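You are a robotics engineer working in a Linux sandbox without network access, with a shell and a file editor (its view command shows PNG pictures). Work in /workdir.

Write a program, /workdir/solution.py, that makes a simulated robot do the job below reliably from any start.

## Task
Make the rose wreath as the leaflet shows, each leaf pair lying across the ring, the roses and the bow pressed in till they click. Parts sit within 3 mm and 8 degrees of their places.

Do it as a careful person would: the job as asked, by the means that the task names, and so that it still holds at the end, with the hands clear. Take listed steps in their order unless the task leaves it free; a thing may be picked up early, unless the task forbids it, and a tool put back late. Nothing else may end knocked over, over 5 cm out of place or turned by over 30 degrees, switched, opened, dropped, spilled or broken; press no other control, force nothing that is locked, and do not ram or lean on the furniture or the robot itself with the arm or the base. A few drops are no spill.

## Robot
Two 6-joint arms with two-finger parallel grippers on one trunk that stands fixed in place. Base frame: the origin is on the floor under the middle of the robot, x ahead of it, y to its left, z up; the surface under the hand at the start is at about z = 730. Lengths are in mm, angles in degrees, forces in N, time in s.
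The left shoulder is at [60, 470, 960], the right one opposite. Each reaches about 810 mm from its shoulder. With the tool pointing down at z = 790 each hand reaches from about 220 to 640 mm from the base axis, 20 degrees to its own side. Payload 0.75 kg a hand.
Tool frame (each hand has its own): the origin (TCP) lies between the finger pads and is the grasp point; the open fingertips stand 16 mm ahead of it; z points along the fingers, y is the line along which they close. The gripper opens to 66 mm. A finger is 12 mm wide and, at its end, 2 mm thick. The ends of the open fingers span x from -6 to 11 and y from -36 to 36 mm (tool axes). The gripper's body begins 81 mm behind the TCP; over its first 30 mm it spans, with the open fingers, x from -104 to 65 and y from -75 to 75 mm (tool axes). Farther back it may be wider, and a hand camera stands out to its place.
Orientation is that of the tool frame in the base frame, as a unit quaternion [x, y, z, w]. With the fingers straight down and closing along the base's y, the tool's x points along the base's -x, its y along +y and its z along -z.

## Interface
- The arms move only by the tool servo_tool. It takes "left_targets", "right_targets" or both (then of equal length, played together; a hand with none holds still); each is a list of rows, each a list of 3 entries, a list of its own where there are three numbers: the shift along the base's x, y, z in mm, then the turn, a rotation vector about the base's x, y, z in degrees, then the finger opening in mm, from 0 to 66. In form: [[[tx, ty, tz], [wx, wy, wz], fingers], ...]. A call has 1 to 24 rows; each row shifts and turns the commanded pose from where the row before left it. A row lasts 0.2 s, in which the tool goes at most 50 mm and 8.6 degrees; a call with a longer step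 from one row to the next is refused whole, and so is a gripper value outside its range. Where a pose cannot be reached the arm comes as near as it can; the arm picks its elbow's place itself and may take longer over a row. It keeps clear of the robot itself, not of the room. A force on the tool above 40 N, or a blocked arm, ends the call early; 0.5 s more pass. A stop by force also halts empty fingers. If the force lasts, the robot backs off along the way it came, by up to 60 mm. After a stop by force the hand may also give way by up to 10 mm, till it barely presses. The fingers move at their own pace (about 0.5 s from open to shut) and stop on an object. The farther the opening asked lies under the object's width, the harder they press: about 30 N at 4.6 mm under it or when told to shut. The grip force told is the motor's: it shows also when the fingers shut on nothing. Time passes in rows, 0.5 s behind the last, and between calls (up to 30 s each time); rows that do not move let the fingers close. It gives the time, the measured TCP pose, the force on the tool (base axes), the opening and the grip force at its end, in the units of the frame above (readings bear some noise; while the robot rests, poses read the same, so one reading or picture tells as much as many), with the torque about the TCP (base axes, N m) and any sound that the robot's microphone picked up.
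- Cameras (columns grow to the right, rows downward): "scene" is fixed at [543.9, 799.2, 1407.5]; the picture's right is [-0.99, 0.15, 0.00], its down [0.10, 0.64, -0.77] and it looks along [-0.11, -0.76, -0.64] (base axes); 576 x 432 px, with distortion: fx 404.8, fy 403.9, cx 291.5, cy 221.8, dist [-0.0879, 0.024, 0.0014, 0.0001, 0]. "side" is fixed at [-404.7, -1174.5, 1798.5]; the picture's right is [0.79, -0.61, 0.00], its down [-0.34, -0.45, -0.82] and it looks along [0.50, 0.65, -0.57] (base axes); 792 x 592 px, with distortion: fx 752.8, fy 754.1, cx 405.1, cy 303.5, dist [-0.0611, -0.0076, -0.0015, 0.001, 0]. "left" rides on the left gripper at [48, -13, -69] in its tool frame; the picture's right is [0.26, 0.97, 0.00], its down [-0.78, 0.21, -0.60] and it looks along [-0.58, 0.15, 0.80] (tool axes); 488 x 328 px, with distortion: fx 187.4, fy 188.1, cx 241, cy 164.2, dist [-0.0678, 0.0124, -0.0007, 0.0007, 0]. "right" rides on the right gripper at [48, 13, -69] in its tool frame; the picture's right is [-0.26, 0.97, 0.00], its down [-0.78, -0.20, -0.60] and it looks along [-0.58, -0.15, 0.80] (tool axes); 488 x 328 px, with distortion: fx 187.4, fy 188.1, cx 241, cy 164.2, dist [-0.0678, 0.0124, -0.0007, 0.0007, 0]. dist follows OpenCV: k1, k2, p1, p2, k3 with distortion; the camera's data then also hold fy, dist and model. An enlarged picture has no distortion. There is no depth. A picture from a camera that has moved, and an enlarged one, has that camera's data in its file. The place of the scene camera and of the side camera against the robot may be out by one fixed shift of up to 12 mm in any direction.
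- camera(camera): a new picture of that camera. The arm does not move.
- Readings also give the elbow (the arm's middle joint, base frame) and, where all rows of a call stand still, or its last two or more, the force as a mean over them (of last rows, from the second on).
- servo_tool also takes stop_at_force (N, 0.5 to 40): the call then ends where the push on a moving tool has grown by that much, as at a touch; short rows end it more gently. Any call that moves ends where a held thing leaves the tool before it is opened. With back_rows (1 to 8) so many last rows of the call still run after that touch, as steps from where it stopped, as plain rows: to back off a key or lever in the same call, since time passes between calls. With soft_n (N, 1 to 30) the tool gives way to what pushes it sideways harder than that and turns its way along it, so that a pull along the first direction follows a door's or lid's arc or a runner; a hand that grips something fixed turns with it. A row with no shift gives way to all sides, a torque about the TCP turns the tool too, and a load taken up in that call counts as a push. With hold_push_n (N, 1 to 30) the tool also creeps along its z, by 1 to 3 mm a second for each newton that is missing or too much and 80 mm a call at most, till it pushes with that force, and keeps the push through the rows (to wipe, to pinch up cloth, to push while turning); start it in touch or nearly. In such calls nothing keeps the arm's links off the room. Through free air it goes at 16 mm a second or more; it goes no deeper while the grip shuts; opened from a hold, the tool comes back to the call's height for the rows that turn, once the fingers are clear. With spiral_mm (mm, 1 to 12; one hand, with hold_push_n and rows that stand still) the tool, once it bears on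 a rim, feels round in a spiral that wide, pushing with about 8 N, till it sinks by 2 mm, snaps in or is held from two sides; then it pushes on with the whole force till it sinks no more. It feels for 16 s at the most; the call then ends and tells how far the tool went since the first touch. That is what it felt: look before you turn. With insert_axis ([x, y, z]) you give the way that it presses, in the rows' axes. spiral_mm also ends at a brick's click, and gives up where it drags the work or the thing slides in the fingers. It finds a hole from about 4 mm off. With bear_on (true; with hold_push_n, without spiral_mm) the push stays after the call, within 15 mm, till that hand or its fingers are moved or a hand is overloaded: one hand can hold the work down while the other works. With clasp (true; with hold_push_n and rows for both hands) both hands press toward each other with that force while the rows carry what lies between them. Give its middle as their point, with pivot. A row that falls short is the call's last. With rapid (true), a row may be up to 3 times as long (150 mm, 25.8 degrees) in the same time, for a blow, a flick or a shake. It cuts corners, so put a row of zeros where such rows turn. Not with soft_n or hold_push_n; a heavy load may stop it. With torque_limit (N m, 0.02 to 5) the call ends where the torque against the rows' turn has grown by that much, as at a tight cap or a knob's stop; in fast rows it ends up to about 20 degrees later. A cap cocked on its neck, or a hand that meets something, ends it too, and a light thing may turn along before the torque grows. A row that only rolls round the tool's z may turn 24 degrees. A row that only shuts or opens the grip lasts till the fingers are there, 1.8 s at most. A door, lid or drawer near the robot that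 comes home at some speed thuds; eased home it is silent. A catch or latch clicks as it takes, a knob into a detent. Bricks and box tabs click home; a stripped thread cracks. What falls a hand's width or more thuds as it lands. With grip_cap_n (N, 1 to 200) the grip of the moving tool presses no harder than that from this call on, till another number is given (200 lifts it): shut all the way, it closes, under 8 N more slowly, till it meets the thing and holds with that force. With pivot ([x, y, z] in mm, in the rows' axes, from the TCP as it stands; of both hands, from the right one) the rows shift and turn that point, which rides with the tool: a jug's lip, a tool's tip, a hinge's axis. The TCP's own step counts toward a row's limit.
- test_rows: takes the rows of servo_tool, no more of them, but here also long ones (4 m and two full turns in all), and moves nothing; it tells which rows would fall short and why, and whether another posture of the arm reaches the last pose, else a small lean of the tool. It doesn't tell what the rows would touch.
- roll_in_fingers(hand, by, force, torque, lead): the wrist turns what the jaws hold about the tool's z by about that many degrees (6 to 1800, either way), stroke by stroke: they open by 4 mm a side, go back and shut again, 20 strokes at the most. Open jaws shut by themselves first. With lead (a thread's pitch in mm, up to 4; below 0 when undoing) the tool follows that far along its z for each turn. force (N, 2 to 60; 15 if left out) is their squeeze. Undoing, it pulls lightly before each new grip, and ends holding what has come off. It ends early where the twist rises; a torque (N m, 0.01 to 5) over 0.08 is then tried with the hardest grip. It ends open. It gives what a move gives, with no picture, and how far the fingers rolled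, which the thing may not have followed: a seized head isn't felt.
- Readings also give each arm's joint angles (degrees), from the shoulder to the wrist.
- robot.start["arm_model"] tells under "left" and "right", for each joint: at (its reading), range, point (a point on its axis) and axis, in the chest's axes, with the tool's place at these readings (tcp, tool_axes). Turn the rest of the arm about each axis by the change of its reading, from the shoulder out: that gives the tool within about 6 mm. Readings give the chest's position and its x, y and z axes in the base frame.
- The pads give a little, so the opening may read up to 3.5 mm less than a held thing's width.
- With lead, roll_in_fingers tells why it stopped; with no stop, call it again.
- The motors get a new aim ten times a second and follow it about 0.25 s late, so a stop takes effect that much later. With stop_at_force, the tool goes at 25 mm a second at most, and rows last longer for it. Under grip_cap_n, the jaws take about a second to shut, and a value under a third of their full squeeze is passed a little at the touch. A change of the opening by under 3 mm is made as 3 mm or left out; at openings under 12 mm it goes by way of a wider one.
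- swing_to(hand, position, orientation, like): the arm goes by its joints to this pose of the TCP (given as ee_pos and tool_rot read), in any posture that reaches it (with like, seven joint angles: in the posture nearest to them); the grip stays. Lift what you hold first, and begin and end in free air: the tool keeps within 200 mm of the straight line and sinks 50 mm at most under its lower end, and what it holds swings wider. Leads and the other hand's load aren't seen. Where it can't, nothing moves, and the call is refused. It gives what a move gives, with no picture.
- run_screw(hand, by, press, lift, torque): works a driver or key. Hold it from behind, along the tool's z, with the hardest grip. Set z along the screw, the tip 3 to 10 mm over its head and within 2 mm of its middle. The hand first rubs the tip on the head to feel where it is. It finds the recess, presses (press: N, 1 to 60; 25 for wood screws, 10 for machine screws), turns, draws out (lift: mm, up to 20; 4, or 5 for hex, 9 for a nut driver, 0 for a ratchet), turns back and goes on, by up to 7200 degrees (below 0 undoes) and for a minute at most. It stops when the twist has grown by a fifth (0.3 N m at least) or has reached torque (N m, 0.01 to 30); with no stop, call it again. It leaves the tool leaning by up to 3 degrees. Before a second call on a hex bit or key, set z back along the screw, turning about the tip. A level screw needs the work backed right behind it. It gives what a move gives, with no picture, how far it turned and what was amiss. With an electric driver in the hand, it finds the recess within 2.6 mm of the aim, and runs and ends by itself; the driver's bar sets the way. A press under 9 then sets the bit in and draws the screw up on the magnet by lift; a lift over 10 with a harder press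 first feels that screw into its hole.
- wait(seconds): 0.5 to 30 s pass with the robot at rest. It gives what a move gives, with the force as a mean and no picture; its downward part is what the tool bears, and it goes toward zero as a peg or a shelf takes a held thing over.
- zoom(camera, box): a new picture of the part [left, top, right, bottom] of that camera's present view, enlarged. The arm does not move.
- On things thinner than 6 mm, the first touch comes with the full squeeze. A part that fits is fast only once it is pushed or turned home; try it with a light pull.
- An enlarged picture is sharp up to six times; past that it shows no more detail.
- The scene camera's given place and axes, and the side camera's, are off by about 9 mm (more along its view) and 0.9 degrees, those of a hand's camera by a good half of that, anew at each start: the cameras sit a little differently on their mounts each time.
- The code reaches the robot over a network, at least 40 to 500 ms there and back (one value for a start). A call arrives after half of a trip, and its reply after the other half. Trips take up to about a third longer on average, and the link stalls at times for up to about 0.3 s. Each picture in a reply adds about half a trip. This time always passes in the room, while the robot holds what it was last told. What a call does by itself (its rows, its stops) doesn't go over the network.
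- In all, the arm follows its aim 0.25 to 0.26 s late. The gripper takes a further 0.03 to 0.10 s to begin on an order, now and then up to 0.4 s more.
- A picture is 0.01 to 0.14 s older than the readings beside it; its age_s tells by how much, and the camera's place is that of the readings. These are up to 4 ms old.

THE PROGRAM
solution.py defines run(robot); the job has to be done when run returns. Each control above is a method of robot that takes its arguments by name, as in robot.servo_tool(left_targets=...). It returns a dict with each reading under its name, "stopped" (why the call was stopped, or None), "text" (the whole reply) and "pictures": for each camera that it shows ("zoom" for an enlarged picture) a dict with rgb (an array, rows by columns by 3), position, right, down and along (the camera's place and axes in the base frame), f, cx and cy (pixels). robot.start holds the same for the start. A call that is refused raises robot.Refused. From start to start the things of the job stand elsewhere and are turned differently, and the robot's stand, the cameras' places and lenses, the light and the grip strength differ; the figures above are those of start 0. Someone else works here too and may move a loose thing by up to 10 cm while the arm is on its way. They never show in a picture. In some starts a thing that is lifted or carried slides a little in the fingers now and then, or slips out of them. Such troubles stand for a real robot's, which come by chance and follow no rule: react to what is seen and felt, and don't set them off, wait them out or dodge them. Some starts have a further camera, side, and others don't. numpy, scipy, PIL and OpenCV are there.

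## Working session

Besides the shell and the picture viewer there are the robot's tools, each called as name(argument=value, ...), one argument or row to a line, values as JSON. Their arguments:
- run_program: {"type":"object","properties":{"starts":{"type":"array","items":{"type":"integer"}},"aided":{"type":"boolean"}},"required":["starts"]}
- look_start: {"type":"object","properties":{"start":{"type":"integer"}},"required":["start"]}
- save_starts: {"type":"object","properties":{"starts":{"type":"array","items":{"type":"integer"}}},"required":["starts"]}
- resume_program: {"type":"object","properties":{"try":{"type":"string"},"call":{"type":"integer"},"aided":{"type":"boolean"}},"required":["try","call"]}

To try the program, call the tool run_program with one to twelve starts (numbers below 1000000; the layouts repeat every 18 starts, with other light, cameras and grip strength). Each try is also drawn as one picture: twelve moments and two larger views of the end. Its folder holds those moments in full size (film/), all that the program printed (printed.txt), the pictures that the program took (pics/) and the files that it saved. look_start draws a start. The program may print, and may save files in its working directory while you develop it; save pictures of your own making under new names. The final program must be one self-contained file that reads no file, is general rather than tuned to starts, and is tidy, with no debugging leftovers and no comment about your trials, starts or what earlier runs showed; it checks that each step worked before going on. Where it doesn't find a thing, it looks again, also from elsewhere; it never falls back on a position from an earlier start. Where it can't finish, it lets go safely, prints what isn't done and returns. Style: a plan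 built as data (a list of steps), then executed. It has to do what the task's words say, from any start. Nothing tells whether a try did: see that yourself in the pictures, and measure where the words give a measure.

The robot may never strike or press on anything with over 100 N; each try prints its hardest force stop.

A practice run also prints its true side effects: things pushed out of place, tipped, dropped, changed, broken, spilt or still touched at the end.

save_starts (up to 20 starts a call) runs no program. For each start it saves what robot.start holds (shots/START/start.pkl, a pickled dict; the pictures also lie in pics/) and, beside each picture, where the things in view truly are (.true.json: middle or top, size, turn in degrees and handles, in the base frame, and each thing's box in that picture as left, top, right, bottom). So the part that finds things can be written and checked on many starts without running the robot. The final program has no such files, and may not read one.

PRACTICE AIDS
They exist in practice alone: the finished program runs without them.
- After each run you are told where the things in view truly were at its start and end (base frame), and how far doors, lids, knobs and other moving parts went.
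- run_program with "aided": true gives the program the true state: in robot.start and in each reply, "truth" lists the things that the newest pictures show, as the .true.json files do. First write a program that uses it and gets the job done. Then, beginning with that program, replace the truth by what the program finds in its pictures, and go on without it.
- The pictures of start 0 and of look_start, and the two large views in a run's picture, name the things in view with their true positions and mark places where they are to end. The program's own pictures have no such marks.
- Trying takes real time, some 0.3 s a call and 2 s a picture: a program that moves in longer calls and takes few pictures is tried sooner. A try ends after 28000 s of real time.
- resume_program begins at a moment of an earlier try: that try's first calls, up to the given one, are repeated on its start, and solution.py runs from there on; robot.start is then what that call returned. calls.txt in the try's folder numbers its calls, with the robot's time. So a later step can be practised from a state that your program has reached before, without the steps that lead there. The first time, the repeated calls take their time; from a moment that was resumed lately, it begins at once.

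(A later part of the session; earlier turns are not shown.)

```bash
cd /workdir; cat src/10_geometry.py src/15_kit.py src/20_silhouette.py src/25_parts.py
```

```text
import cv2
import numpy as np
from scipy.interpolate import CubicSpline
from scipy.optimize import least_squares
from scipy.spatial.transform import Rotation


# ---------------------------------------------------------------- geometry

UP = np.array([0.0, 0.0, 1.0])
POINTING_DOWN = np.diag([-1.0, 1.0, -1.0])


def turn(vector):
    """Rotation matrix of a rotation vector in degrees."""
    return Rotation.from_rotvec(vector, degrees=True).as_matrix()


def turn_of(matrix):
    return Rotation.from_matrix(matrix).as_rotvec(degrees=True)


def about_z(degrees):
    c, s = np.cos(np.radians(degrees)), np.sin(np.radians(degrees))
    return np.array([[c, -s, 0], [s, c, 0], [0, 0, 1]])


def about_y(degrees):
    c, s = np.cos(np.radians(degrees)), np.sin(np.radians(degrees))
    return np.array([[c, 0, s], [0, 1, 0], [-s, 0, c]])


def wrap(degrees, period=360):
    return (degrees + period / 2) % period - period / 2


def heading(vector):
    return np.degrees(np.arctan2(vector[1], vector[0]))


def angle_between(a, b):
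    return np.degrees(np.arctan2(np.linalg.norm(np.cross(a, b)), np.dot(a, b)))


def circle(count, start=0.0):
    angles = np.radians(start + np.arange(count) * 360 / count)
    return np.c_[np.cos(angles), np.sin(angles), np.zeros(count)]


def tool_axes(azimuth, tilt):
    """Tool pointing down, its camera looking along the azimuth, leaning that way by tilt."""
    return about_z(azimuth) @ about_y(-tilt) @ POINTING_DOWN


class Pose:
    """A rigid placement: position p and rotation matrix R."""

    def __init__(self, p=(0, 0, 0), R=np.eye(3)):
        self.p, self.R = np.array(p, float), np.array(R, float)

    def __matmul__(self, other):
        return Pose(self.p + self.R @ other.p, self.R @ other.R)

    def inverse(self):
        return Pose(-self.R.T @ self.p, self.R.T)

    def place(self, points):
        return np.asarray(points) @ self.R.T + self.p

    def local(self, points):
        return (np.asarray(points) - self.p) @ self.R

    def shifted(self, shift):
        return Pose(self.p + shift, self.R)

    def nudged(self, step, pivot=(0, 0, 0)):
        """Shifted by step[:3] and turned by step[3:] about a point of its own."""
        R = turn(step[3:6]) @ self.R
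        return Pose(self.p + step[:3] + (self.R - R) @ pivot, R)

    @property
    def axis(self):
        return self.R[:, 2]

    @property
    def tilt(self):
        return angle_between(self.axis, UP)


# ---------------------------------------------------------------- the kit

FINGER, KNUCKLE, BLADE, BUD, PINK, RED, GOLD, STEM, FOAM, BRASS = range(1, 11)
TABLE_TOP, BOARD_TOP, RING_TOP = 730.0, 736.0, 752.0
HOLE_COUNT, HOLE_CIRCLE, RING_RADII, EYELET_RADIUS = 14, 100.0, (82.0, 118.0), 6.3
BOARD_COLOUR = np.array([1.0, 1.0, 1.14])


def ramp(value, low, high):
    return np.clip((value - low) / (high - low), 0, 1)


def colour_score(rgb, label):
    """How much each white-balanced pixel looks like the material, from 0 to 1."""
    r, g, b = np.moveaxis(rgb, -1, 0)
    total = r + g + b + 12
    redness, yellowness = (r - g) / total, (g - b) / total
    greenness = yellowness - redness
    if label == FINGER:
        return -1.2 * np.log(total)
    if label == FOAM:
        return ramp(greenness, 0.03, 0.15)
    if label == BRASS:
        return ramp(redness, -0.06, 0.08)
    if label == RED:
        return ramp(redness, 0.17, 0.42) * ramp(yellowness, 0.12, 0.05)
    if label == PINK:
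        return ramp(redness, 0.02, 0.08) * ramp(yellowness, 0.03, -0.02) * ramp(redness, 0.42, 0.32)
    if label == GOLD:
        return ramp(yellowness - 0.35 * redness, 0.11, 0.19) * ramp(redness, -0.03, 0.01)
    if label == BLADE:
        return ramp(greenness, 0.24, 0.4) * ramp(redness, -0.06, -0.12)
    if label == STEM:
        return ramp(greenness, 0.05, 0.2) * ramp(total, 330, 220)
    return ramp(greenness, 0.05, 0.12) * ramp(redness, -0.15, -0.08) * ramp(redness, 0.04, 0.01) * ramp(total, 130, 330)


# ---------------------------------------------------------------- silhouette fitting

class Mesh:
    """Quads made from patches (grid of points, closed round, label)."""

    def __init__(self, *patches):
        vertices, faces, labels, count = [], [], [], 0
        for grid, closed, label in patches:
            rows, columns = grid.shape[:2]
            i, j = np.mgrid[:rows - 1, :columns if closed else columns - 1]
            k = (j + 1) % columns
            quads = np.stack([i * columns + j, i * columns + k, (i + 1) * columns + k, (i + 1) * columns + j], -1)
            vertices.append(grid.reshape(-1, 3))
            faces.append(quads.reshape(-1, 4) + count)
            labels.append(np.full(i.size, label))
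            count += rows * columns
        self.vertices, self.faces, self.labels = map(np.concatenate, (vertices, faces, labels))
        self.centres = self.vertices[self.faces].mean(1)


def draw(view, points, faces):
    """For each pixel the number (from 1) of the nearest face, and each face's depth."""
    corners = np.clip(np.round(view.pixels(points) * 16), -1e6, 1e6).astype(np.int32)[faces]
    depths = points[faces, 2]
    depth, ahead = depths.mean(1), depths.min(1) > 3
    numbers = np.zeros(view.rgb.shape[:2], np.uint16)
    for i in np.argsort(-depth):
        if ahead[i]:
            cv2.fillConvexPoly(numbers, corners[i], int(i) + 1, 8, 4)
    return numbers, depth


def outline(view, points, mesh, labels):
    """Per label: pixels on the mesh's visible outline, their outward normals and their faces."""
    numbers, depth = draw(view, points, mesh.faces)
    label_at, depth = np.r_[0, mesh.labels][numbers], np.r_[np.inf, depth]
    height, width = numbers.shape
    for label in labels:
        curves, _ = cv2.findContours((label_at == label).astype(np.uint8), cv2.RETR_LIST, cv2.CHAIN_APPROX_NONE)
        curves = [curve[:, 0] for curve in curves if len(curve) > 12]
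        if not curves:
            continue
        at = np.concatenate([c[::3] for c in curves])
        smooth = np.concatenate([(c + np.roll(c, 1, 0) + np.roll(c, -1, 0))[::3] / 3 for c in curves])
        tangent = np.concatenate([(np.roll(c, -3, 0) - np.roll(c, 3, 0))[::3] for c in curves])
        length = np.linalg.norm(tangent, axis=1)
        keep = (length > 3.5) & (at.min(1) > 3) & (at[:, 0] < width - 4) & (at[:, 1] < height - 4)
        at, smooth = at[keep], smooth[keep]
        normal = tangent[keep, ::-1] * [-1, 1] / length[keep, None]
        inside, outside = tuple(at.T[::-1]), tuple(np.round(at + 2.5 * normal).astype(int).T[::-1])
        keep = (depth[numbers[outside]] > depth[numbers[inside]] - 1) & (label_at[outside] != label)
        if label != FINGER:
            keep &= ~view.hidden[inside]
        if keep.any():
            yield label, smooth[keep], normal[keep], numbers[inside][keep].astype(int) - 1


def find_edges(view, label, at, normal, reach):
    """How far along each normal the material ends, and how clearly."""
    steps = np.arange(-reach - 5, reach + 6, dtype=np.float32)
    line = (at[:, None] + steps[None, :, None] * normal[:, None]).astype(np.float32)

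    def drops(image, kernel):
        profile = cv2.remap(image, line, None, cv2.INTER_LINEAR, borderMode=cv2.BORDER_REPLICATE)
        return np.lib.stride_tricks.sliding_window_view(profile, 7, axis=1) @ kernel

    drop = drops(view.score(label), np.array([2, 3, 4, 0, -4, -3, -2]) / 9)
    change = np.linalg.norm(drops(view.balanced, np.array([0, 1, 2, 0, -2, -1, 0]) / 3), axis=-1)
    steps, rows = steps[3:-3], np.arange(len(at))
    rough = np.argmax(drop * np.exp(-0.5 * (steps / reach) ** 2), 1)
    best = np.clip(np.argmax(change * np.exp(-0.5 * ((steps - steps[rough, None]) / 2) ** 2), 1), 1, len(steps) - 2)
    before, peak, after = change[rows, best - 1], change[rows, best], change[rows, best + 1]
    fine = np.clip((before - after) / 2 / np.minimum(before - 2 * peak + after, -1e-6), -1, 1)
    return steps[best] + fine, drop[rows, rough]


def fit_outline(views, mesh, labels, place, spread, reaches):
    """Finds the parameters x for which place(x, view), the mesh in camera axes, lies on the pictures' edges.

    spread is how far from zero each may be expected. Gives x, its covariance and the share of the outline found.
    """
    spread = np.asarray(spread, float)
    x = np.zeros(len(spread))
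    for reach in reaches:
        slopes, gaps, weights = [], [], []
        for view in views:
            points = place(x, view)
            motion = np.stack([place(x + step, view) - points for step in 0.01 * np.eye(len(x))], -1) / 0.01
            for label, at, normal, face in outline(view, points, mesh, labels):
                gap, drop = find_edges(view, label, at, normal, reach)
                corners = mesh.faces[face]
                sideways = np.c_[normal, -(normal * (at - view.centre)).sum(1) / view.f]
                sideways *= view.f / points[corners, 2].mean(1)[:, None]
                slopes.append(np.einsum("ni,nik->nk", sideways, motion[corners].mean(1)))
                gaps.append(gap)
                weights.append(np.clip(drop / 0.2 - 1, 0, 1))
        if not slopes:
            return x, np.diag(spread ** 2), 0.0
        slope, gap, weight = map(np.concatenate, (slopes, gaps, weights))
        step, scale = np.zeros(len(x)), max(reach / 4, 1.0)
        for slack in (2, 2, 1, 1, 1, 1):
            trust = weight / (1 + ((gap - slope @ step) / (scale * slack)) ** 2) / (4 * scale ** 2)
            stiffness = slope.T @ (slope * trust[:, None]) + np.diag(spread ** -2)
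            step = np.linalg.solve(stiffness, slope.T @ (trust * gap) - x / spread ** 2)
        x += step
    found = weight / (1 + ((gap - slope @ step) / 2) ** 4)
    return x, np.linalg.inv(stiffness), float(found.sum() / (len(found) + 10))


# ---------------------------------------------------------------- the parts' shapes
# A part's origin is the tip of its stem, z runs up the stem, x along the blades or the bow's loops.

def lathe(profile, label, count=20):
    profile = np.array(profile, float)
    return circle(count) * profile[:, 0, None, None] + profile[:, 1, None, None] * UP, True, label


def stem_patch():
    return lathe([(0, 0), (1.45, 0), (2.9, 2), (2.9, 5), (2.9, 8), (2.9, 11), (2.9, 13.3)], STEM, 12)


def leaf_mesh():
    t = np.linspace(0, 1, 15)
    half_width = CubicSpline(np.array([0, 1, 2, 4, 6, 8, 10, 12]) / 12, [4, 7.4, 9.6, 11.45, 10.9, 8.6, 4.95, 0])(t)
    y = half_width[:, None] * [-1, -0.5, 0, 0.5, 1, 1, 0.5, 0, -0.5, -1]
    z = CubicSpline([0, 0.5, 1], [15.4, 19.75, 20.6])(t)[:, None] + 0.01 * y * y + 0.08 * np.abs(y) - np.repeat([0, 0.85], 5)
    blade = np.stack([4 + 36 * t[:, None] + 0 * y, y, z], -1)
    bud = [(2.9, 13.2), (6.5, 13.2), (6.5, 16), (6.55, 19), (6.55, 22), (6.55, 25), (6.55, 27), (6.05, 29), (5.3, 30.9),
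           (3, 32.8), (0, 33)]
    return Mesh(stem_patch(), lathe(bud, BUD), (blade, True, BLADE), (blade * [-1, -1, 1], True, BLADE))


def rose_mesh(label):
    def whorl(radius, height, notch, dip, foot, bulge, phase):
        off_middle = (wrap(np.arange(40) * 9.0, 72) / 36) ** 2
        t = np.linspace(0, 1, 5)[:, None] ** 0.7
        r = foot + (radius - notch * off_middle - foot) * (t + bulge * t * (1 - t))
        z = 17.6 + (height - dip * off_middle - 17.6) * t
        return circle(40, phase) * r[..., None] + z[..., None] * UP, True, label

    return Mesh(stem_patch(), lathe([(2.9, 13), (6, 13), (9.5, 13), (11.1, 17.6)], STEM),
                lathe([(0, 17.7), (6, 17.7), (13, 17.6)], label),
                whorl(22.7, 30.2, 2.4, 3.05, 13.05, 0.11, 0), whorl(18.8, 34.5, 1.25, 2.65, 9.05, 0.36, 33),
                lathe([(16, 35), (12, 37), (8.3, 38.9), (4, 38.9), (0, 38.9)], label))


def bow_mesh():
    square = circle(24) / ((np.abs(circle(24)) ** 8).sum(1) ** 0.125)[:, None]
    knot = np.array([square * [6.9 - inset, 8.7 - inset * (1.26 if inset > 3 else 1), 0] + z * UP for z, inset in (
        (13.6, 4), (13.6, 1.5), (14.05, 0.45), (15.1, 0), (19, 0), (24, 0), (29, 0), (33.4, 0), (34.45, 0.45),
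        (34.9, 1.5), (34.9, 4), (34.9, 6.9))])
    t, across = np.linspace(0, np.pi, 23)[:, None], np.linspace(-1, 1, 5)
    out = np.abs(np.sin(t))
    loop = np.stack([4 + 28.4 * out + 0 * across, across * (4.35 + 9.65 * out),
                     29.6 + 8.05 * np.cos(t) * (0.26 + out ** 1.27) + 0 * across], -1)
    t = np.linspace(0, 1, 10)[:, None] * [0.97, 0.93, 0.88, 0.98, 1.1]
    tail = np.stack([across * (3.5 + 2.85 * t), -37 * t, 25.6 - 8.2 * t + t * (1 - t)], -1) @ about_z(25.2).T + [1.9, -6, 0]
    return Mesh(stem_patch(), (knot, True, GOLD), *[(grid * [side, 1, 1], False, GOLD) for grid in (loop, tail) for side in (1, -1)])


class Kind:
    """A kind of part: its shape, its colours and how it is held."""

    def __init__(self, name, mesh, colours, symmetry, middle):
        self.name, self.mesh, self.colours, self.symmetry = name, mesh, colours, symmetry
        self.middle = middle * UP


LEAF = Kind("leaf pair", leaf_mesh(), (BLADE, BUD), 180, 21)
PINK_ROSE = Kind("pink rose", rose_mesh(PINK), (PINK,), 72, 28)
RED_ROSE = Kind("red rose", rose_mesh(RED), (RED,), 72, 28)
BOW = Kind("bow", bow_mesh(), (GOLD,), 360, 27)


def refine_pose(kind, pose, views, shift, swing, spin, reaches=(24, 16, 10, 6, 4, 3), rides=False):
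    """Fits a part's pose to pictures. shift (mm), swing and spin (degrees) tell how far off the guess may be.

    With rides, the pose is in the tool's frame. Gives the pose and the share of the outline found.
    """
    def moved(x):
        return pose.nudged(np.r_[x[:3], pose.R @ x[3:]], kind.middle)

    def place(x, view):
        return (view.arm.mount if rides else view.camera).local(moved(x).place(kind.mesh.vertices))

    spread = np.r_[np.broadcast_to(shift, 3), swing, swing, spin]
    x, _, found = fit_outline(views, kind.mesh, kind.colours + (STEM,), place, spread, reaches)
    return moved(x), found
```

```bash
cd /workdir; cat src/30_arm.py
```

```text
# ---------------------------------------------------------------- the arms and their cameras

UPPER_ARM, FOREARM, HAND = 305.94, 300.0, 199.8
JOINT_RANGE = np.array([[-150, 150], [-60, 79], [14, 150], [-165, 165], [6, 121], [-168, 168]])
JOINT_PLAY = np.array([0.45, 1.5, 0.6, 0.3, 0.35, 0.3])
MOUNTS = {"left": Pose([47.8, -12.7, -69.3], turn([-31.13, -24.0, 72.39])),
          "right": Pose([47.8, 12.7, -69.3], turn([-25.68, -33.37, 100.79]))}
PICTURE = (488, 328)
WIDE_OPEN = 66.0
# Along a finger: z, then the section's extent in x and its extent outward from the gap.
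FINGER_SECTIONS = np.array([[16, -2.4, 7.3, 0, 1.8], [-19, -15.7, 14, 3.7, 17.7], [-25, -18, 16, 4.3, 20],
                            [-32, -20.6, 26, 5, 22], [-38, -23, 30, 5.7, 23], [-58, -26, 27, 6.5, 23]])


def finger_section(z):
    return [np.interp(-z, -FINGER_SECTIONS[:, 0], FINGER_SECTIONS[:, i]) for i in range(1, 5)]


def finger_mesh(opening):
    patches = []
    for side in (1, -1):
        for heights, label in ((np.linspace(16, -19, 12), FINGER), (np.linspace(-19, -58, 10), KNUCKLE)):
            x0, x1, inner, outer = finger_section(heights)
            grid = np.stack([np.c_[x, side * (opening / 2 + y), heights]
                             for x, y in ((x0, inner), (x1, inner), (x1, outer), (x0, outer))], 1)
            patches.append((np.concatenate([np.tile(grid[0].mean(0), (1, 4, 1)), grid]), True, label))
    return Mesh(*patches)


class View:
    """An undistorted picture of a hand camera, with the joint readings at which it was taken."""

    def __init__(self, arm, picture):
        self.arm, self.joints, self.opening = arm, arm.joints, arm.opening
        self.rgb, self.f, self.centre = picture["rgb"], picture["f"], np.array([picture["cx"], picture["cy"]])
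        self.scores, self.finger_mask = {}, None
        self.camera = arm.pose(self.joints) @ arm.mount

    def pixels(self, points):
        return points[..., :2] / np.maximum(points[..., 2:], 1) * self.f + self.centre

    def project(self, world):
        return self.pixels(self.camera.local(world))

    def rays(self, pixels):
        flat = (np.asarray(pixels, float) - self.centre) / self.f
        return np.concatenate([flat, np.ones(flat.shape[:-1] + (1,))], -1) @ self.camera.R.T

    def on_level(self, pixels, z):
        rays = self.rays(pixels)
        return self.camera.p + rays * (z - self.camera.p[2]) / np.minimum(rays[..., 2:], -1e-3)

    @property
    def hidden(self):
        if self.finger_mask is None:
            fingers = finger_mesh(self.opening)
            numbers, _ = draw(self, self.arm.mount.local(fingers.vertices), fingers.faces)
            self.finger_mask = cv2.dilate((numbers > 0).astype(np.uint8), np.ones((9, 9))) > 0
        return self.finger_mask

    @property
    def balanced(self):
        """The picture white-balanced; a channel that is clipped is not dimmed."""
        if "rgb" not in self.scores:
            smooth = cv2.GaussianBlur(self.rgb.astype(np.float32), (0, 0), 0.8)
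            clipped = ramp(smooth, 238, 254)
            self.scores["rgb"] = smooth * np.maximum(self.arm.colour_gain, 1.06 * clipped)
        return self.scores["rgb"]

    def score(self, label):
        if label not in self.scores:
            self.scores[label] = colour_score(self.balanced, label).astype(np.float32)
        return self.scores[label]

    def sample(self, image, world):
        """The image's values at world points (a grid or a list), and whether each is in sight."""
        local = self.camera.local(world)
        at = np.atleast_2d(self.pixels(local)).astype(np.float32)
        at = at[None] if at.ndim == 2 else at
        seen = cv2.remap((~self.hidden).astype(np.uint8), at, None, cv2.INTER_NEAREST).reshape(local.shape[:-1])
        values = cv2.remap(image, at, None, cv2.INTER_LINEAR).reshape(local.shape[:-1] + image.shape[2:])
        return values, (seen > 0) & (local[..., 2] > 10)


class Arm:
    """One arm: its calibrated kinematics, its moves and its camera.

    Joint values are those of the motors: waist, shoulder, elbow, forearm roll, wrist bend, tool roll.
    Poses are true ones, in the frame in which the ring was found.
    """

    ERROR_SPREAD = np.array([1.5, 1, 1, 3, 3, 4] + [12, 12, 6, 0.25, 0.25] + [1, 1, 1.5, 0.4, 0.4])

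    def __init__(self, robot, side):
        self.robot, self.side = robot, side
        self.sign = 1 if side == "left" else -1
        self.shoulder = np.add(robot.start["chest position"], robot.start["arm_model"][side]["point"][1])
        self.mount, self.colour_gain = MOUNTS[side], np.ones(3, np.float32)
        self.errors = np.zeros(len(self.ERROR_SPREAD))
        self.read(robot.start)
        self.command, self.last_way, self.grip = self.joints.copy(), np.zeros(6), WIDE_OPEN

    def forward(self, q):
        upper = about_z(q[0]) @ about_y(q[1])
        lower = upper @ about_y(q[2])
        R = lower @ about_z(q[3]) @ about_y(q[4]) @ about_z(q[5])
        return Pose(self.shoulder + UPPER_ARM * upper[:, 2] + FOREARM * lower[:, 2] + HAND * R[:, 2], R)

    def backward(self, pose):
        wrist = pose.p - HAND * pose.axis - self.shoulder
        cosine = (wrist @ wrist - UPPER_ARM ** 2 - FOREARM ** 2) / (2 * UPPER_ARM * FOREARM)
        elbow = np.arccos(np.clip(cosine, -1, 1))
        shoulder = (np.arctan2(np.hypot(*wrist[:2]), wrist[2])
                    - np.arctan2(FOREARM * np.sin(elbow), UPPER_ARM + FOREARM * np.cos(elbow)))
        waist, shoulder, elbow = heading(wrist), np.degrees(shoulder), np.degrees(elbow)
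        M = (about_z(waist) @ about_y(shoulder + elbow)).T @ pose.R
        return np.array([waist, shoulder, elbow, heading(M[:2, 2]), np.degrees(np.arccos(np.clip(M[2, 2], -1, 1))),
                         heading([-M[2, 0], M[2, 1]])])

    def error_frames(self, errors):
        lean = turn([*errors[9:11], 0])
        return Pose(self.shoulder - lean @ self.shoulder + errors[6:9], lean), Pose(errors[11:14], turn([*errors[14:], 0]))

    def pose(self, joints=None, errors=None):
        errors = self.errors if errors is None else errors
        base, tool = self.error_frames(errors)
        return base @ self.forward((self.joints if joints is None else joints) + errors[:6]) @ tool

    def solve(self, pose):
        base, tool = self.error_frames(self.errors)
        return self.backward(base.inverse() @ pose @ tool.inverse()) - self.errors[:6]

    def margin(self, pose):
        """Degrees that the nearest joint has to spare at this pose; below zero it is out of reach."""
        q = self.solve(pose)
        return min((q - JOINT_RANGE[:, 0]).min(), (JOINT_RANGE[:, 1] - q).min())

    def read(self, reply):
        R = Rotation.from_quat(reply[self.side + "_tool_rot"]).as_matrix()
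        self.joints = self.backward(Pose(reply[self.side + "_ee_pos"], R))
        self.opening = reply[self.side + "_grip_width"]
        self.force = np.array(reply[self.side + "_ft_force"])

    def look(self, box=(0, 0) + PICTURE):
        picture = self.robot.zoom(camera=self.side, box=list(box))["pictures"]["zoom"]
        R = Rotation.from_matrix(np.array([picture[k] for k in ("right", "down", "along")]).T).as_matrix()
        self.joints = self.backward(Pose(picture["position"], R) @ MOUNTS[self.side].inverse())
        return View(self, picture)

    def look_at(self, point, size):
        """An enlarged picture that spans size mm round the point."""
        local = (self.pose() @ self.mount).local(point)
        f, picture = self.robot.start["pictures"][self.side]["f"], np.array(PICTURE)
        depth = max(local[2], 20)
        half = np.clip(size * f / depth * np.linalg.norm(local) / depth, 56, picture[1]) * picture / picture[1] / 2
        middle = np.clip(picture / 2 + local[:2] / depth * f, half, picture - half)
        return self.look([int(round(v)) for v in (*(middle - half), *(middle + half))])

    def viewpoint(self, point, distance, azimuth, tilt, gaze=15):
        """Tool pose from which the camera sees the point ahead of the fingers, gaze degrees off the tool's axis."""
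        R = tool_axes(azimuth, tilt)
        sight = np.array([-np.sin(np.radians(gaze)), 0.1 * self.sign, np.cos(np.radians(gaze))])
        return Pose(point - R @ (self.mount.p + distance * sight), R)

    def azimuth(self, point):
        return heading(point - self.shoulder)

    def run_rows(self, rows, **options):
        reply = self.robot.servo_tool(**{self.side + "_targets": rows}, **options)
        self.read(reply)
        return reply

    def follow(self, path, **options):
        """Steps the command through a list of joint values. Gives the reason if the robot stopped early."""
        rows, before = [], self.forward(self.command)
        for q in path:
            after = self.forward(q)
            shift, spin = after.p - before.p, turn_of(after.R @ before.R.T)
            count = int(max(np.linalg.norm(shift) / 48, np.linalg.norm(spin) / 8.4)) + 1
            rows += [[list(shift / count), list(spin / count), self.grip]] * count
            before = after
        self.command = np.array(path[-1])
        for first in range(0, len(rows), 24):
            stopped = self.run_rows(rows[first:first + 24], **options)["stopped"]
            if stopped:
                self.command, self.last_way = self.joints.copy(), np.zeros(6)
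                return stopped
        return None

    def move(self, pose, pace=40.0, floor=None, **options):
        """Moves by the joints at pace mm a row, taking up their play first; with floor, the TCP stays above it."""
        goal, start = self.solve(pose), self.joints
        here, change = self.pose(), goal - start
        way = np.where(np.abs(change) > 0.08, np.sign(change), self.last_way)
        lead = self.command - start + JOINT_PLAY * (way - self.last_way) / 2
        self.last_way = way
        length = max(np.linalg.norm(pose.p - here.p), 5.5 * np.linalg.norm(turn_of(pose.R @ here.R.T)),
                     4.5 * np.abs(change).max())
        count = int(length / pace) + 1
        shares = np.r_[np.arange(1, count) / count, 1 - 0.4 / count, 1 - 0.12 / count, 1]
        path = [start + share * change for share in shares]
        if floor is not None:
            for i, q in enumerate(path[:-1]):
                passing = self.pose(q)
                raised = passing.shifted(UP * max(min(floor, here.p[2], pose.p[2]) - passing.p[2], 0))
                if self.margin(raised) > -8:
                    path[i] = self.solve(raised)
        return self.follow([q + lead for q in path], **options)

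    def set_grip(self, opening, **options):
        self.grip = float(opening)
        return self.run_rows([[[0, 0, 0], [0, 0, 0], self.grip]], **options)
```

```bash
cd /workdir; cat src/40_ring.py src/50_setup.py; cat dev/xlib.py dev/x2.py
```

```text
# ---------------------------------------------------------------- the ring as the frame of the job

def level_grid(centre, half, step):
    """World points of a level square round the centre, and their offsets from it."""
    ticks = np.arange(-half, half + step / 2, step)
    offsets = np.stack(np.meshgrid(ticks, ticks, indexing="ij"), -1)
    return centre + np.concatenate([offsets, np.zeros(offsets.shape[:2] + (1,))], -1), offsets


def match_band(view, label, centre, radii, rim, search, step):
    """Where near the centre a level band of this material shows best, and its contrast with the rim round it."""
    half = step * np.ceil((radii[1] + rim) / step)
    world, offsets = level_grid(centre, half + search, step)
    values, seen = view.sample(view.score(label), world)
    radius = np.linalg.norm(level_grid(centre, half, step)[1], axis=-1)
    band = ramp(radius, radii[0] - step / 2, radii[0] + step / 2) * ramp(radius, radii[1] + step / 2, radii[1] - step / 2)
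    around = (1 - band) * (radius < radii[1] + rim) * (radius > (radii[0] - rim if label == FOAM else radii[1] - 1))
    means = []
    for mask in (band.astype(np.float32), around.astype(np.float32)):
        area = cv2.matchTemplate(seen.astype(np.float32), mask, cv2.TM_CCORR)
        least = mask.sum() * (0.35 if label == FOAM else 0.9)
        means.append(np.where(area > least, cv2.matchTemplate(values * seen, mask, cv2.TM_CCORR) / (area + 1e-3), np.nan))
    contrast = np.nan_to_num(means[0] - means[1])
    i, j = np.unravel_index(np.argmax(contrast), contrast.shape)
    if min(i, j) == 0 or max(i, j) == len(contrast) - 1:
        return centre, 0.0
    near = contrast[i - 1:i + 2, j - 1:j + 2]
    fine = [(line[0] - line[2]) / 2 / min(line[0] - 2 * line[1] + line[2], -1e-6) for line in (near[:, 1], near[1])]
    return centre + [*((np.array([i, j]) + fine - (len(contrast) - 1) / 2) * step), 0], float(contrast[i, j])


def find_eyelet(view, hole, search):
    """The pixel of the brass eyelet near this point, or None."""
    if not view.sample(view.score(BRASS), hole[None])[1][0]:
        return None
    place, contrast = match_band(view, BRASS, hole, (3.8, EYELET_RADIUS), 2.5, search, 0.4)
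    (green, seen) = view.sample(view.score(FOAM), place + 9.5 * circle(12))
    return view.project(place) if contrast > 0.35 and seen.any() and green[seen].mean() > 0.6 else None


def balance_colours(view, centre):
    """Sets the camera's white balance from the board inside the ring."""
    colours, seen = view.sample(view.rgb.astype(np.float32), level_grid(centre, 40, 4)[0])
    if seen.sum() > 40:
        gain = BOARD_COLOUR / np.median(colours[seen], axis=0)
        view.arm.colour_gain = (gain / gain[1]).astype(np.float32)
        view.scores.clear()


def loop_heading(views_and_centres):
    """Direction from the ring's middle to its red hanging loop."""
    angles = np.arange(360)
    redness = np.zeros(360)
    for view, centre in views_and_centres:
        points = centre - 6 * UP + np.arange(120, 146, 2.0)[:, None, None] * circle(360)
        values, seen = view.sample(view.score(RED), points)
        redness += np.minimum((values * seen).sum(0), 3)
    window = np.abs(wrap(angles[:, None] - angles)) <= 8
    best = np.argmax((window @ redness + 2) * (1.5 + np.cos(np.radians(angles))))
    weights = window[best] * (redness + 1e-6)
    return float(wrap(best + weights @ wrap(angles - best) / weights.sum()))


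def sight_eyelets(view, holes, search):
    """Pairs of a hole and the pixel where its eyelet shows."""
    found = [(hole, find_eyelet(view, hole, search)) for hole in holes]
    return [(hole, pixel) for hole, pixel in found if pixel is not None]


def register_ring(view, ring):
    """Eyelets in a picture whose camera pose is still rough."""
    centre, contrast = match_band(view, FOAM, ring.p, RING_RADII, 14, 75, 3)
    if contrast < 0.4:
        return []
    holes = ring.place(HOLE_CIRCLE * circle(HOLE_COUNT))
    spins = np.arange(-12.5, 13, 1.0)
    brass = []
    for spin in spins:
        around = centre + HOLE_CIRCLE * circle(HOLE_COUNT, heading(ring.R[:, 0]) + spin)
        values, seen = view.sample(view.score(BRASS), around[:, None] + 4.5 * circle(8))
        brass.append((values * seen).sum())
    around = centre + HOLE_CIRCLE * circle(HOLE_COUNT, heading(ring.R[:, 0]) + spins[np.argmax(brass)])
    found = [(hole, find_eyelet(view, guess, 10)) for hole, guess in zip(holes, around)]
    return [(hole, pixel) for hole, pixel in found if pixel is not None]


def calibrate_joints(arm, sightings):
    """Fits the arm's errors to (view, eyelets) sightings; gives the median miss in mm."""
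    def misses(x):
        parts = []
        for view, eyelets in sightings:
            holes, pixels = map(np.array, zip(*eyelets))
            local = (arm.pose(view.joints, x * arm.ERROR_SPREAD) @ arm.mount).local(holes)
            parts.append(((view.pixels(local) - pixels) * local[:, 2:] / view.f).ravel())
        return np.concatenate(parts)

    x = arm.errors / arm.ERROR_SPREAD
    for scale in (None, 2.0, 0.7):
        weight = 1 / 2 if scale is None else 2 / np.sqrt(1 + (misses(x) / scale) ** 2)
        x = least_squares(lambda y: np.r_[misses(y) * weight, y], x, max_nfev=8).x
    arm.errors = x * arm.ERROR_SPREAD
    return float(np.median(np.abs(misses(x))))


def calibrate_mount(arm, views):
    """Fits the camera's place on the gripper to the fingers' outline in pictures of one box with changing backgrounds."""
    view, fingers = views[0], finger_mesh(views[0].opening)
    view.scores = {"rgb": np.max([v.balanced for v in views], axis=0)}
    mount = MOUNTS[arm.side]
    best = (-1, mount)
    for along in (0, 9, -9):
        start = mount.shifted(along * mount.axis)
        x, _, found = fit_outline([view], fingers, [FINGER], lambda x, _: start.nudged(x).local(fingers.vertices),
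                                  [8, 8, 8, 0.4, 0.4, 0.4], (45, 35, 25, 16, 10, 6, 4, 3, 3))
        best = max(best, (found, start.nudged(x)), key=lambda pair: pair[0])
    arm.mount = best[1]
    return best[0]


RING_AREA = np.array([470.0, 0.0, RING_TOP])
CALIBRATION_VIEWS = ((230, 0, 15), (210, -55, 25), (215, 60, 5), (200, 25, 42), (260, -25, -8), (190, 85, 28),
                     (200, -85, 10), (300, 0, 35))
FINGER_BOX = (104, 30, 384, 218)


def park(arm):
    here = arm.pose()
    if here.p[2] < 850:
        arm.move(here.shifted((870 - here.p[2]) * UP))
    arm.move(Pose([260, 400 * arm.sign, 980], tool_axes(-20 * arm.sign, 0)), floor=870)


def locate_ring(arms):
    glimpses = []
    for arm in arms:
        for ahead, tilt in ((0, 15), (70, 15), (-60, 10)):
            arm.move(arm.viewpoint(RING_AREA + [ahead, 0, 0], 400, 0, tilt), floor=900)
            view = arm.look()
            centre, contrast = match_band(view, FOAM, RING_AREA, RING_RADII, 14, 240, 4)
            if contrast > 0.4:
                balance_colours(view, centre)
                glimpses.append((arm.look_at(centre, 340), centre))
                break
        park(arm)
    yaw = loop_heading(glimpses)
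    print('ring', [c.round(1) for v, c in glimpses], yaw, [a.colour_gain for a in arms])
    return Pose(np.mean([centre for _, centre in glimpses], axis=0), about_z(yaw if abs(yaw) > 10 else 0))


def calibrate(arm, ring):
    views, finger_views = [], []
    for distance, swing, tilt in CALIBRATION_VIEWS:
        for nearer in (0, 40, 80, 120):
            azimuth = arm.azimuth(ring.p)
            pose = arm.viewpoint(ring.p - nearer * circle(1, azimuth)[0], distance, azimuth + swing, tilt)
            pose = pose.shifted(max(865 - pose.p[2], 0) * UP)
            if arm.margin(pose) > 4 and ring.local(pose.p)[0] < 60:
                arm.move(pose, floor=880)
                finger_views.append(arm.look(FINGER_BOX))
                views.append(arm.look_at(ring.p, 250))
                break
    park(arm)
    finger_views.append(arm.look(FINGER_BOX))
    found = calibrate_mount(arm, finger_views)
    holes = ring.place(HOLE_CIRCLE * circle(HOLE_COUNT))
    for search in (None, 5):
        sightings = []
        for view in views:
            view.camera, view.finger_mask = arm.pose(view.joints) @ arm.mount, None
            eyelets = register_ring(view, ring) if search is None else sight_eyelets(view, holes, search)
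            if len(eyelets) >= 3:
                sightings.append((view, eyelets))
        miss = calibrate_joints(arm, sightings)
        print(arm.side, 'fingers %.2f' % found, [len(e) for v, e in sightings], 'miss %.2f' % miss)
    print(arm.errors.round(1), (arm.mount.p - MOUNTS[arm.side].p).round(1))
    return sightings


import pickle
np.set_printoptions(suppress=True,linewidth=200,precision=1)
KINDS={'leaf pair':LEAF,'pink rose':PINK_ROSE,'red rose':RED_ROSE,'ribbon bow':BOW}
class Spy:
    def __init__(s,robot): s.r=robot; s.start=robot.start; s.n=0; s.truth=robot.start.get('truth'); s.last=None; s.Refused=robot.Refused
    def __getattr__(s,k):
        def f(**kw):
            r=getattr(s.r,k)(**kw); s.n+=1
            if r.get('truth'): s.truth=r['truth']
            if k=='servo_tool':
                s.last=r
                extra=[l for l in r['text'].split('\n') if not l.startswith(('left','right','chest','time_s','truth'))]
                if extra or r['stopped']: print('   #',s.n,'stopped:',r['stopped'],'|',' / '.join(extra)[:400])
            return r
        return f
def overlay(v,pts,mesh,labels):
    im=np.ascontiguousarray(v.rgb[...,::-1]).copy()
    for lab,at,n,f in outline(v,pts,mesh,labels):
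        gap,drop=find_edges(v,lab,at,n,3)
        for a,g,d in zip(at,gap,drop): cv2.circle(im,tuple(np.round(a*16).astype(int)),14,(255,255,0) if d>.3 and abs(g)<1.5 else (0,0,255),-1,cv2.LINE_AA,4)
    return im
def shot(name,v,kind,pose,rides=False):
    pts=(v.arm.mount if rides else v.camera).local(pose.place(kind.mesh.vertices))
    cv2.imwrite('o%03d_%s.png'%(v.arm.robot.n,name),overlay(v,pts,kind.mesh,kind.colours+(STEM,)))
def setup(robot):
    robot=Spy(robot); arms=[Arm(robot,'right'),Arm(robot,'left')]
    for a in arms[::-1]: park(a)
    ring=locate_ring(arms)
    for a in arms: calibrate(a,ring)
    t=[t for t in robot.start['truth'] if t['name']=='wreath project board'][0]
    off=ring.p-[t['centre'][0]+5,t['centre'][1],752]
    return robot,arms,ring,off
def truth_near(robot,off,p):
    t=min((t for t in robot.truth if t['name'] in KINDS),key=lambda t:np.linalg.norm(np.array(t['centre'])+off-p))
    return t
def tstr(robot,off,p):
    t=truth_near(robot,off,p); return 'TRUE c %s yaw %s tilt %s'%(np.array(t['centre'])+off,t['yaw'],t['tilt'])
def upright(robot,off,xy):
    t=min((t for t in robot.start['truth'] if t['name'] in KINDS),key=lambda t:np.linalg.norm(np.array(t['centre'][:2])-xy)); k=KINDS[t['name']]
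    return k,Pose(np.r_[t['centre'][:2],t['foot_top_z'][0]]+off,about_z(t['yaw']))
def settle(arm,pose,tol=1.0,tries=4,pace=8):
    for i in range(tries):
        arm.move(pose,pace=pace); arm.look((200,100,260,140)); e=arm.pose().p-pose.p
        if np.linalg.norm(e)<tol: break
    print('   settle',i+1,e)
def measure(arm,kind,pose,tag,off):
    vs=[]
    for sw,t in ((-30,10),(30,30)):
        arm.move(arm.viewpoint(pose.place(kind.middle),150,arm.azimuth(pose.p)+sw,t),floor=850); vs.append(arm.look_at(pose.place(kind.middle),95))
    best=max((refine_pose(kind,pose@Pose(R=about_z(a)),vs,4,3,15) for a in ((0,24,48) if kind.symmetry==72 else (0,))),key=lambda r:r[1])
    print(tag,'pose',best[0].p,'tilt %.1f yaw %.1f found %.2f'%(best[0].tilt,heading(best[0].R[:,0]),best[1]),tstr(arm.robot,off,best[0].p)); shot(tag,vs[1],kind,best[0])
    return best[0]
def inhand(arm,kind,held,tag,off):
    v=arm.look_at((arm.pose()@held).place(kind.middle),95)
    new,found=refine_pose(kind,held,[v],3,10,10,rides=True); W=arm.pose()@new
    print(tag,'#',arm.robot.n,'held',new.p,'turn',turn_of(new.R@held.R.T),'found %.2f'%found,'g',arm.opening,'| world tip',W.p,'tilt %.1f yaw %.1f'%(W.tilt,heading(W.R[:,0])),tstr(arm.robot,off,W.p)); shot(tag,v,kind,new,True)
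    return new
def grasp(arm,kind,pose,az,tilt,height,opening,off,back=0,**kw):
    R=tool_axes(az,tilt); G=Pose(pose.place(height*UP)-R@[2.5,0,16-back],R)
    arm.grip=opening; arm.move(G.shifted(60*UP),floor=850); settle(arm,G.shifted(25*UP),2); settle(arm,G,1.5,3)
    held=inhand(arm,kind,arm.pose().inverse()@pose,'open',off)
    r=arm.set_grip(0,**kw); print('   width',arm.opening,'force',r[arm.side+'_gripper_force'])
    held=inhand(arm,kind,held,'shut',off)
    arm.move(arm.pose().shifted(45*UP),pace=10)
    return inhand(arm,kind,held,'lifted',off)
def run(robot):
    robot,(R,L),ring,off=setup(robot); holes=ring.place(HOLE_CIRCLE*circle(14))
    print('calls',robot.n)
    for xy,k,phi,height,back in (((473,-225),10,0,22,0),((535,-225),8,45,20,0)):
        arm=R; kind,pose=upright(robot,off,xy); pose=measure(arm,kind,pose,'leaf',off)
        held=grasp(arm,kind,pose,90-phi,0,height,30,off,back)
        goals=[Pose(holes[k],about_z(k*360/14+a)) for a in (0,180)]; goal=max(goals,key=lambda g:arm.margin(g@held.inverse()))
        T=goal@held.inverse(); arm.move(T.shifted(50*UP),floor=850); held=inhand(arm,kind,held,'over',off); T=goal@held.inverse()
        settle(arm,T.shifted(14*UP),2); settle(arm,T.shifted(4*UP),1,pace=3); held=inhand(arm,kind,held,'near',off); print('   hole',holes[k],'F',arm.force)
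        for i in range(4):
            arm.move(T.shifted((-1-5*i)*UP),pace=3); held=inhand(arm,kind,held,'down',off); print('   F',arm.force)
            if (arm.pose()@held).p[2]<741: break
        arm.set_grip(30); arm.move(arm.pose().shifted(50*UP),pace=10)
        measure(arm,kind,goal.shifted(-13*UP),'placed',off); arm.grip=66
    park(R); arm=L
    for xy,k,height,back in (((364,275),5,24,0),((364,355),3,20,0)):
        kind,pose=upright(robot,off,xy); pose=measure(arm,kind,pose,'rose',off)
        held=grasp(arm,kind,pose,arm.azimuth(pose.p),0,height,62,off,back)
        W=arm.pose()@held; goal=Pose(holes[k],about_z(heading(W.R[:,0])+arm.azimuth(holes[k])-arm.azimuth(pose.p)))
        T=goal@held.inverse(); arm.move(T.shifted(50*UP),floor=850); held=inhand(arm,kind,held,'over',off); T=goal@held.inverse()
        settle(arm,T.shifted(14*UP),2); settle(arm,T.shifted(4*UP),1,pace=3); held=inhand(arm,kind,held,'near',off); print('   hole',holes[k],'F',arm.force)
        arm.run_rows([[[0,0,0],[0,0,0],0]]*3,hold_push_n=20,spiral_mm=5,insert_axis=[0,0,-1]); held=inhand(arm,kind,held,'pushed',off); print('   F',arm.force)
        arm.set_grip(62); arm.move(arm.pose().shifted(50*UP),pace=10)
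        measure(arm,kind,goal.shifted(-13*UP),'placed',off); arm.grip=66
    park(L); print('\n'*3+'.'*1900)
```

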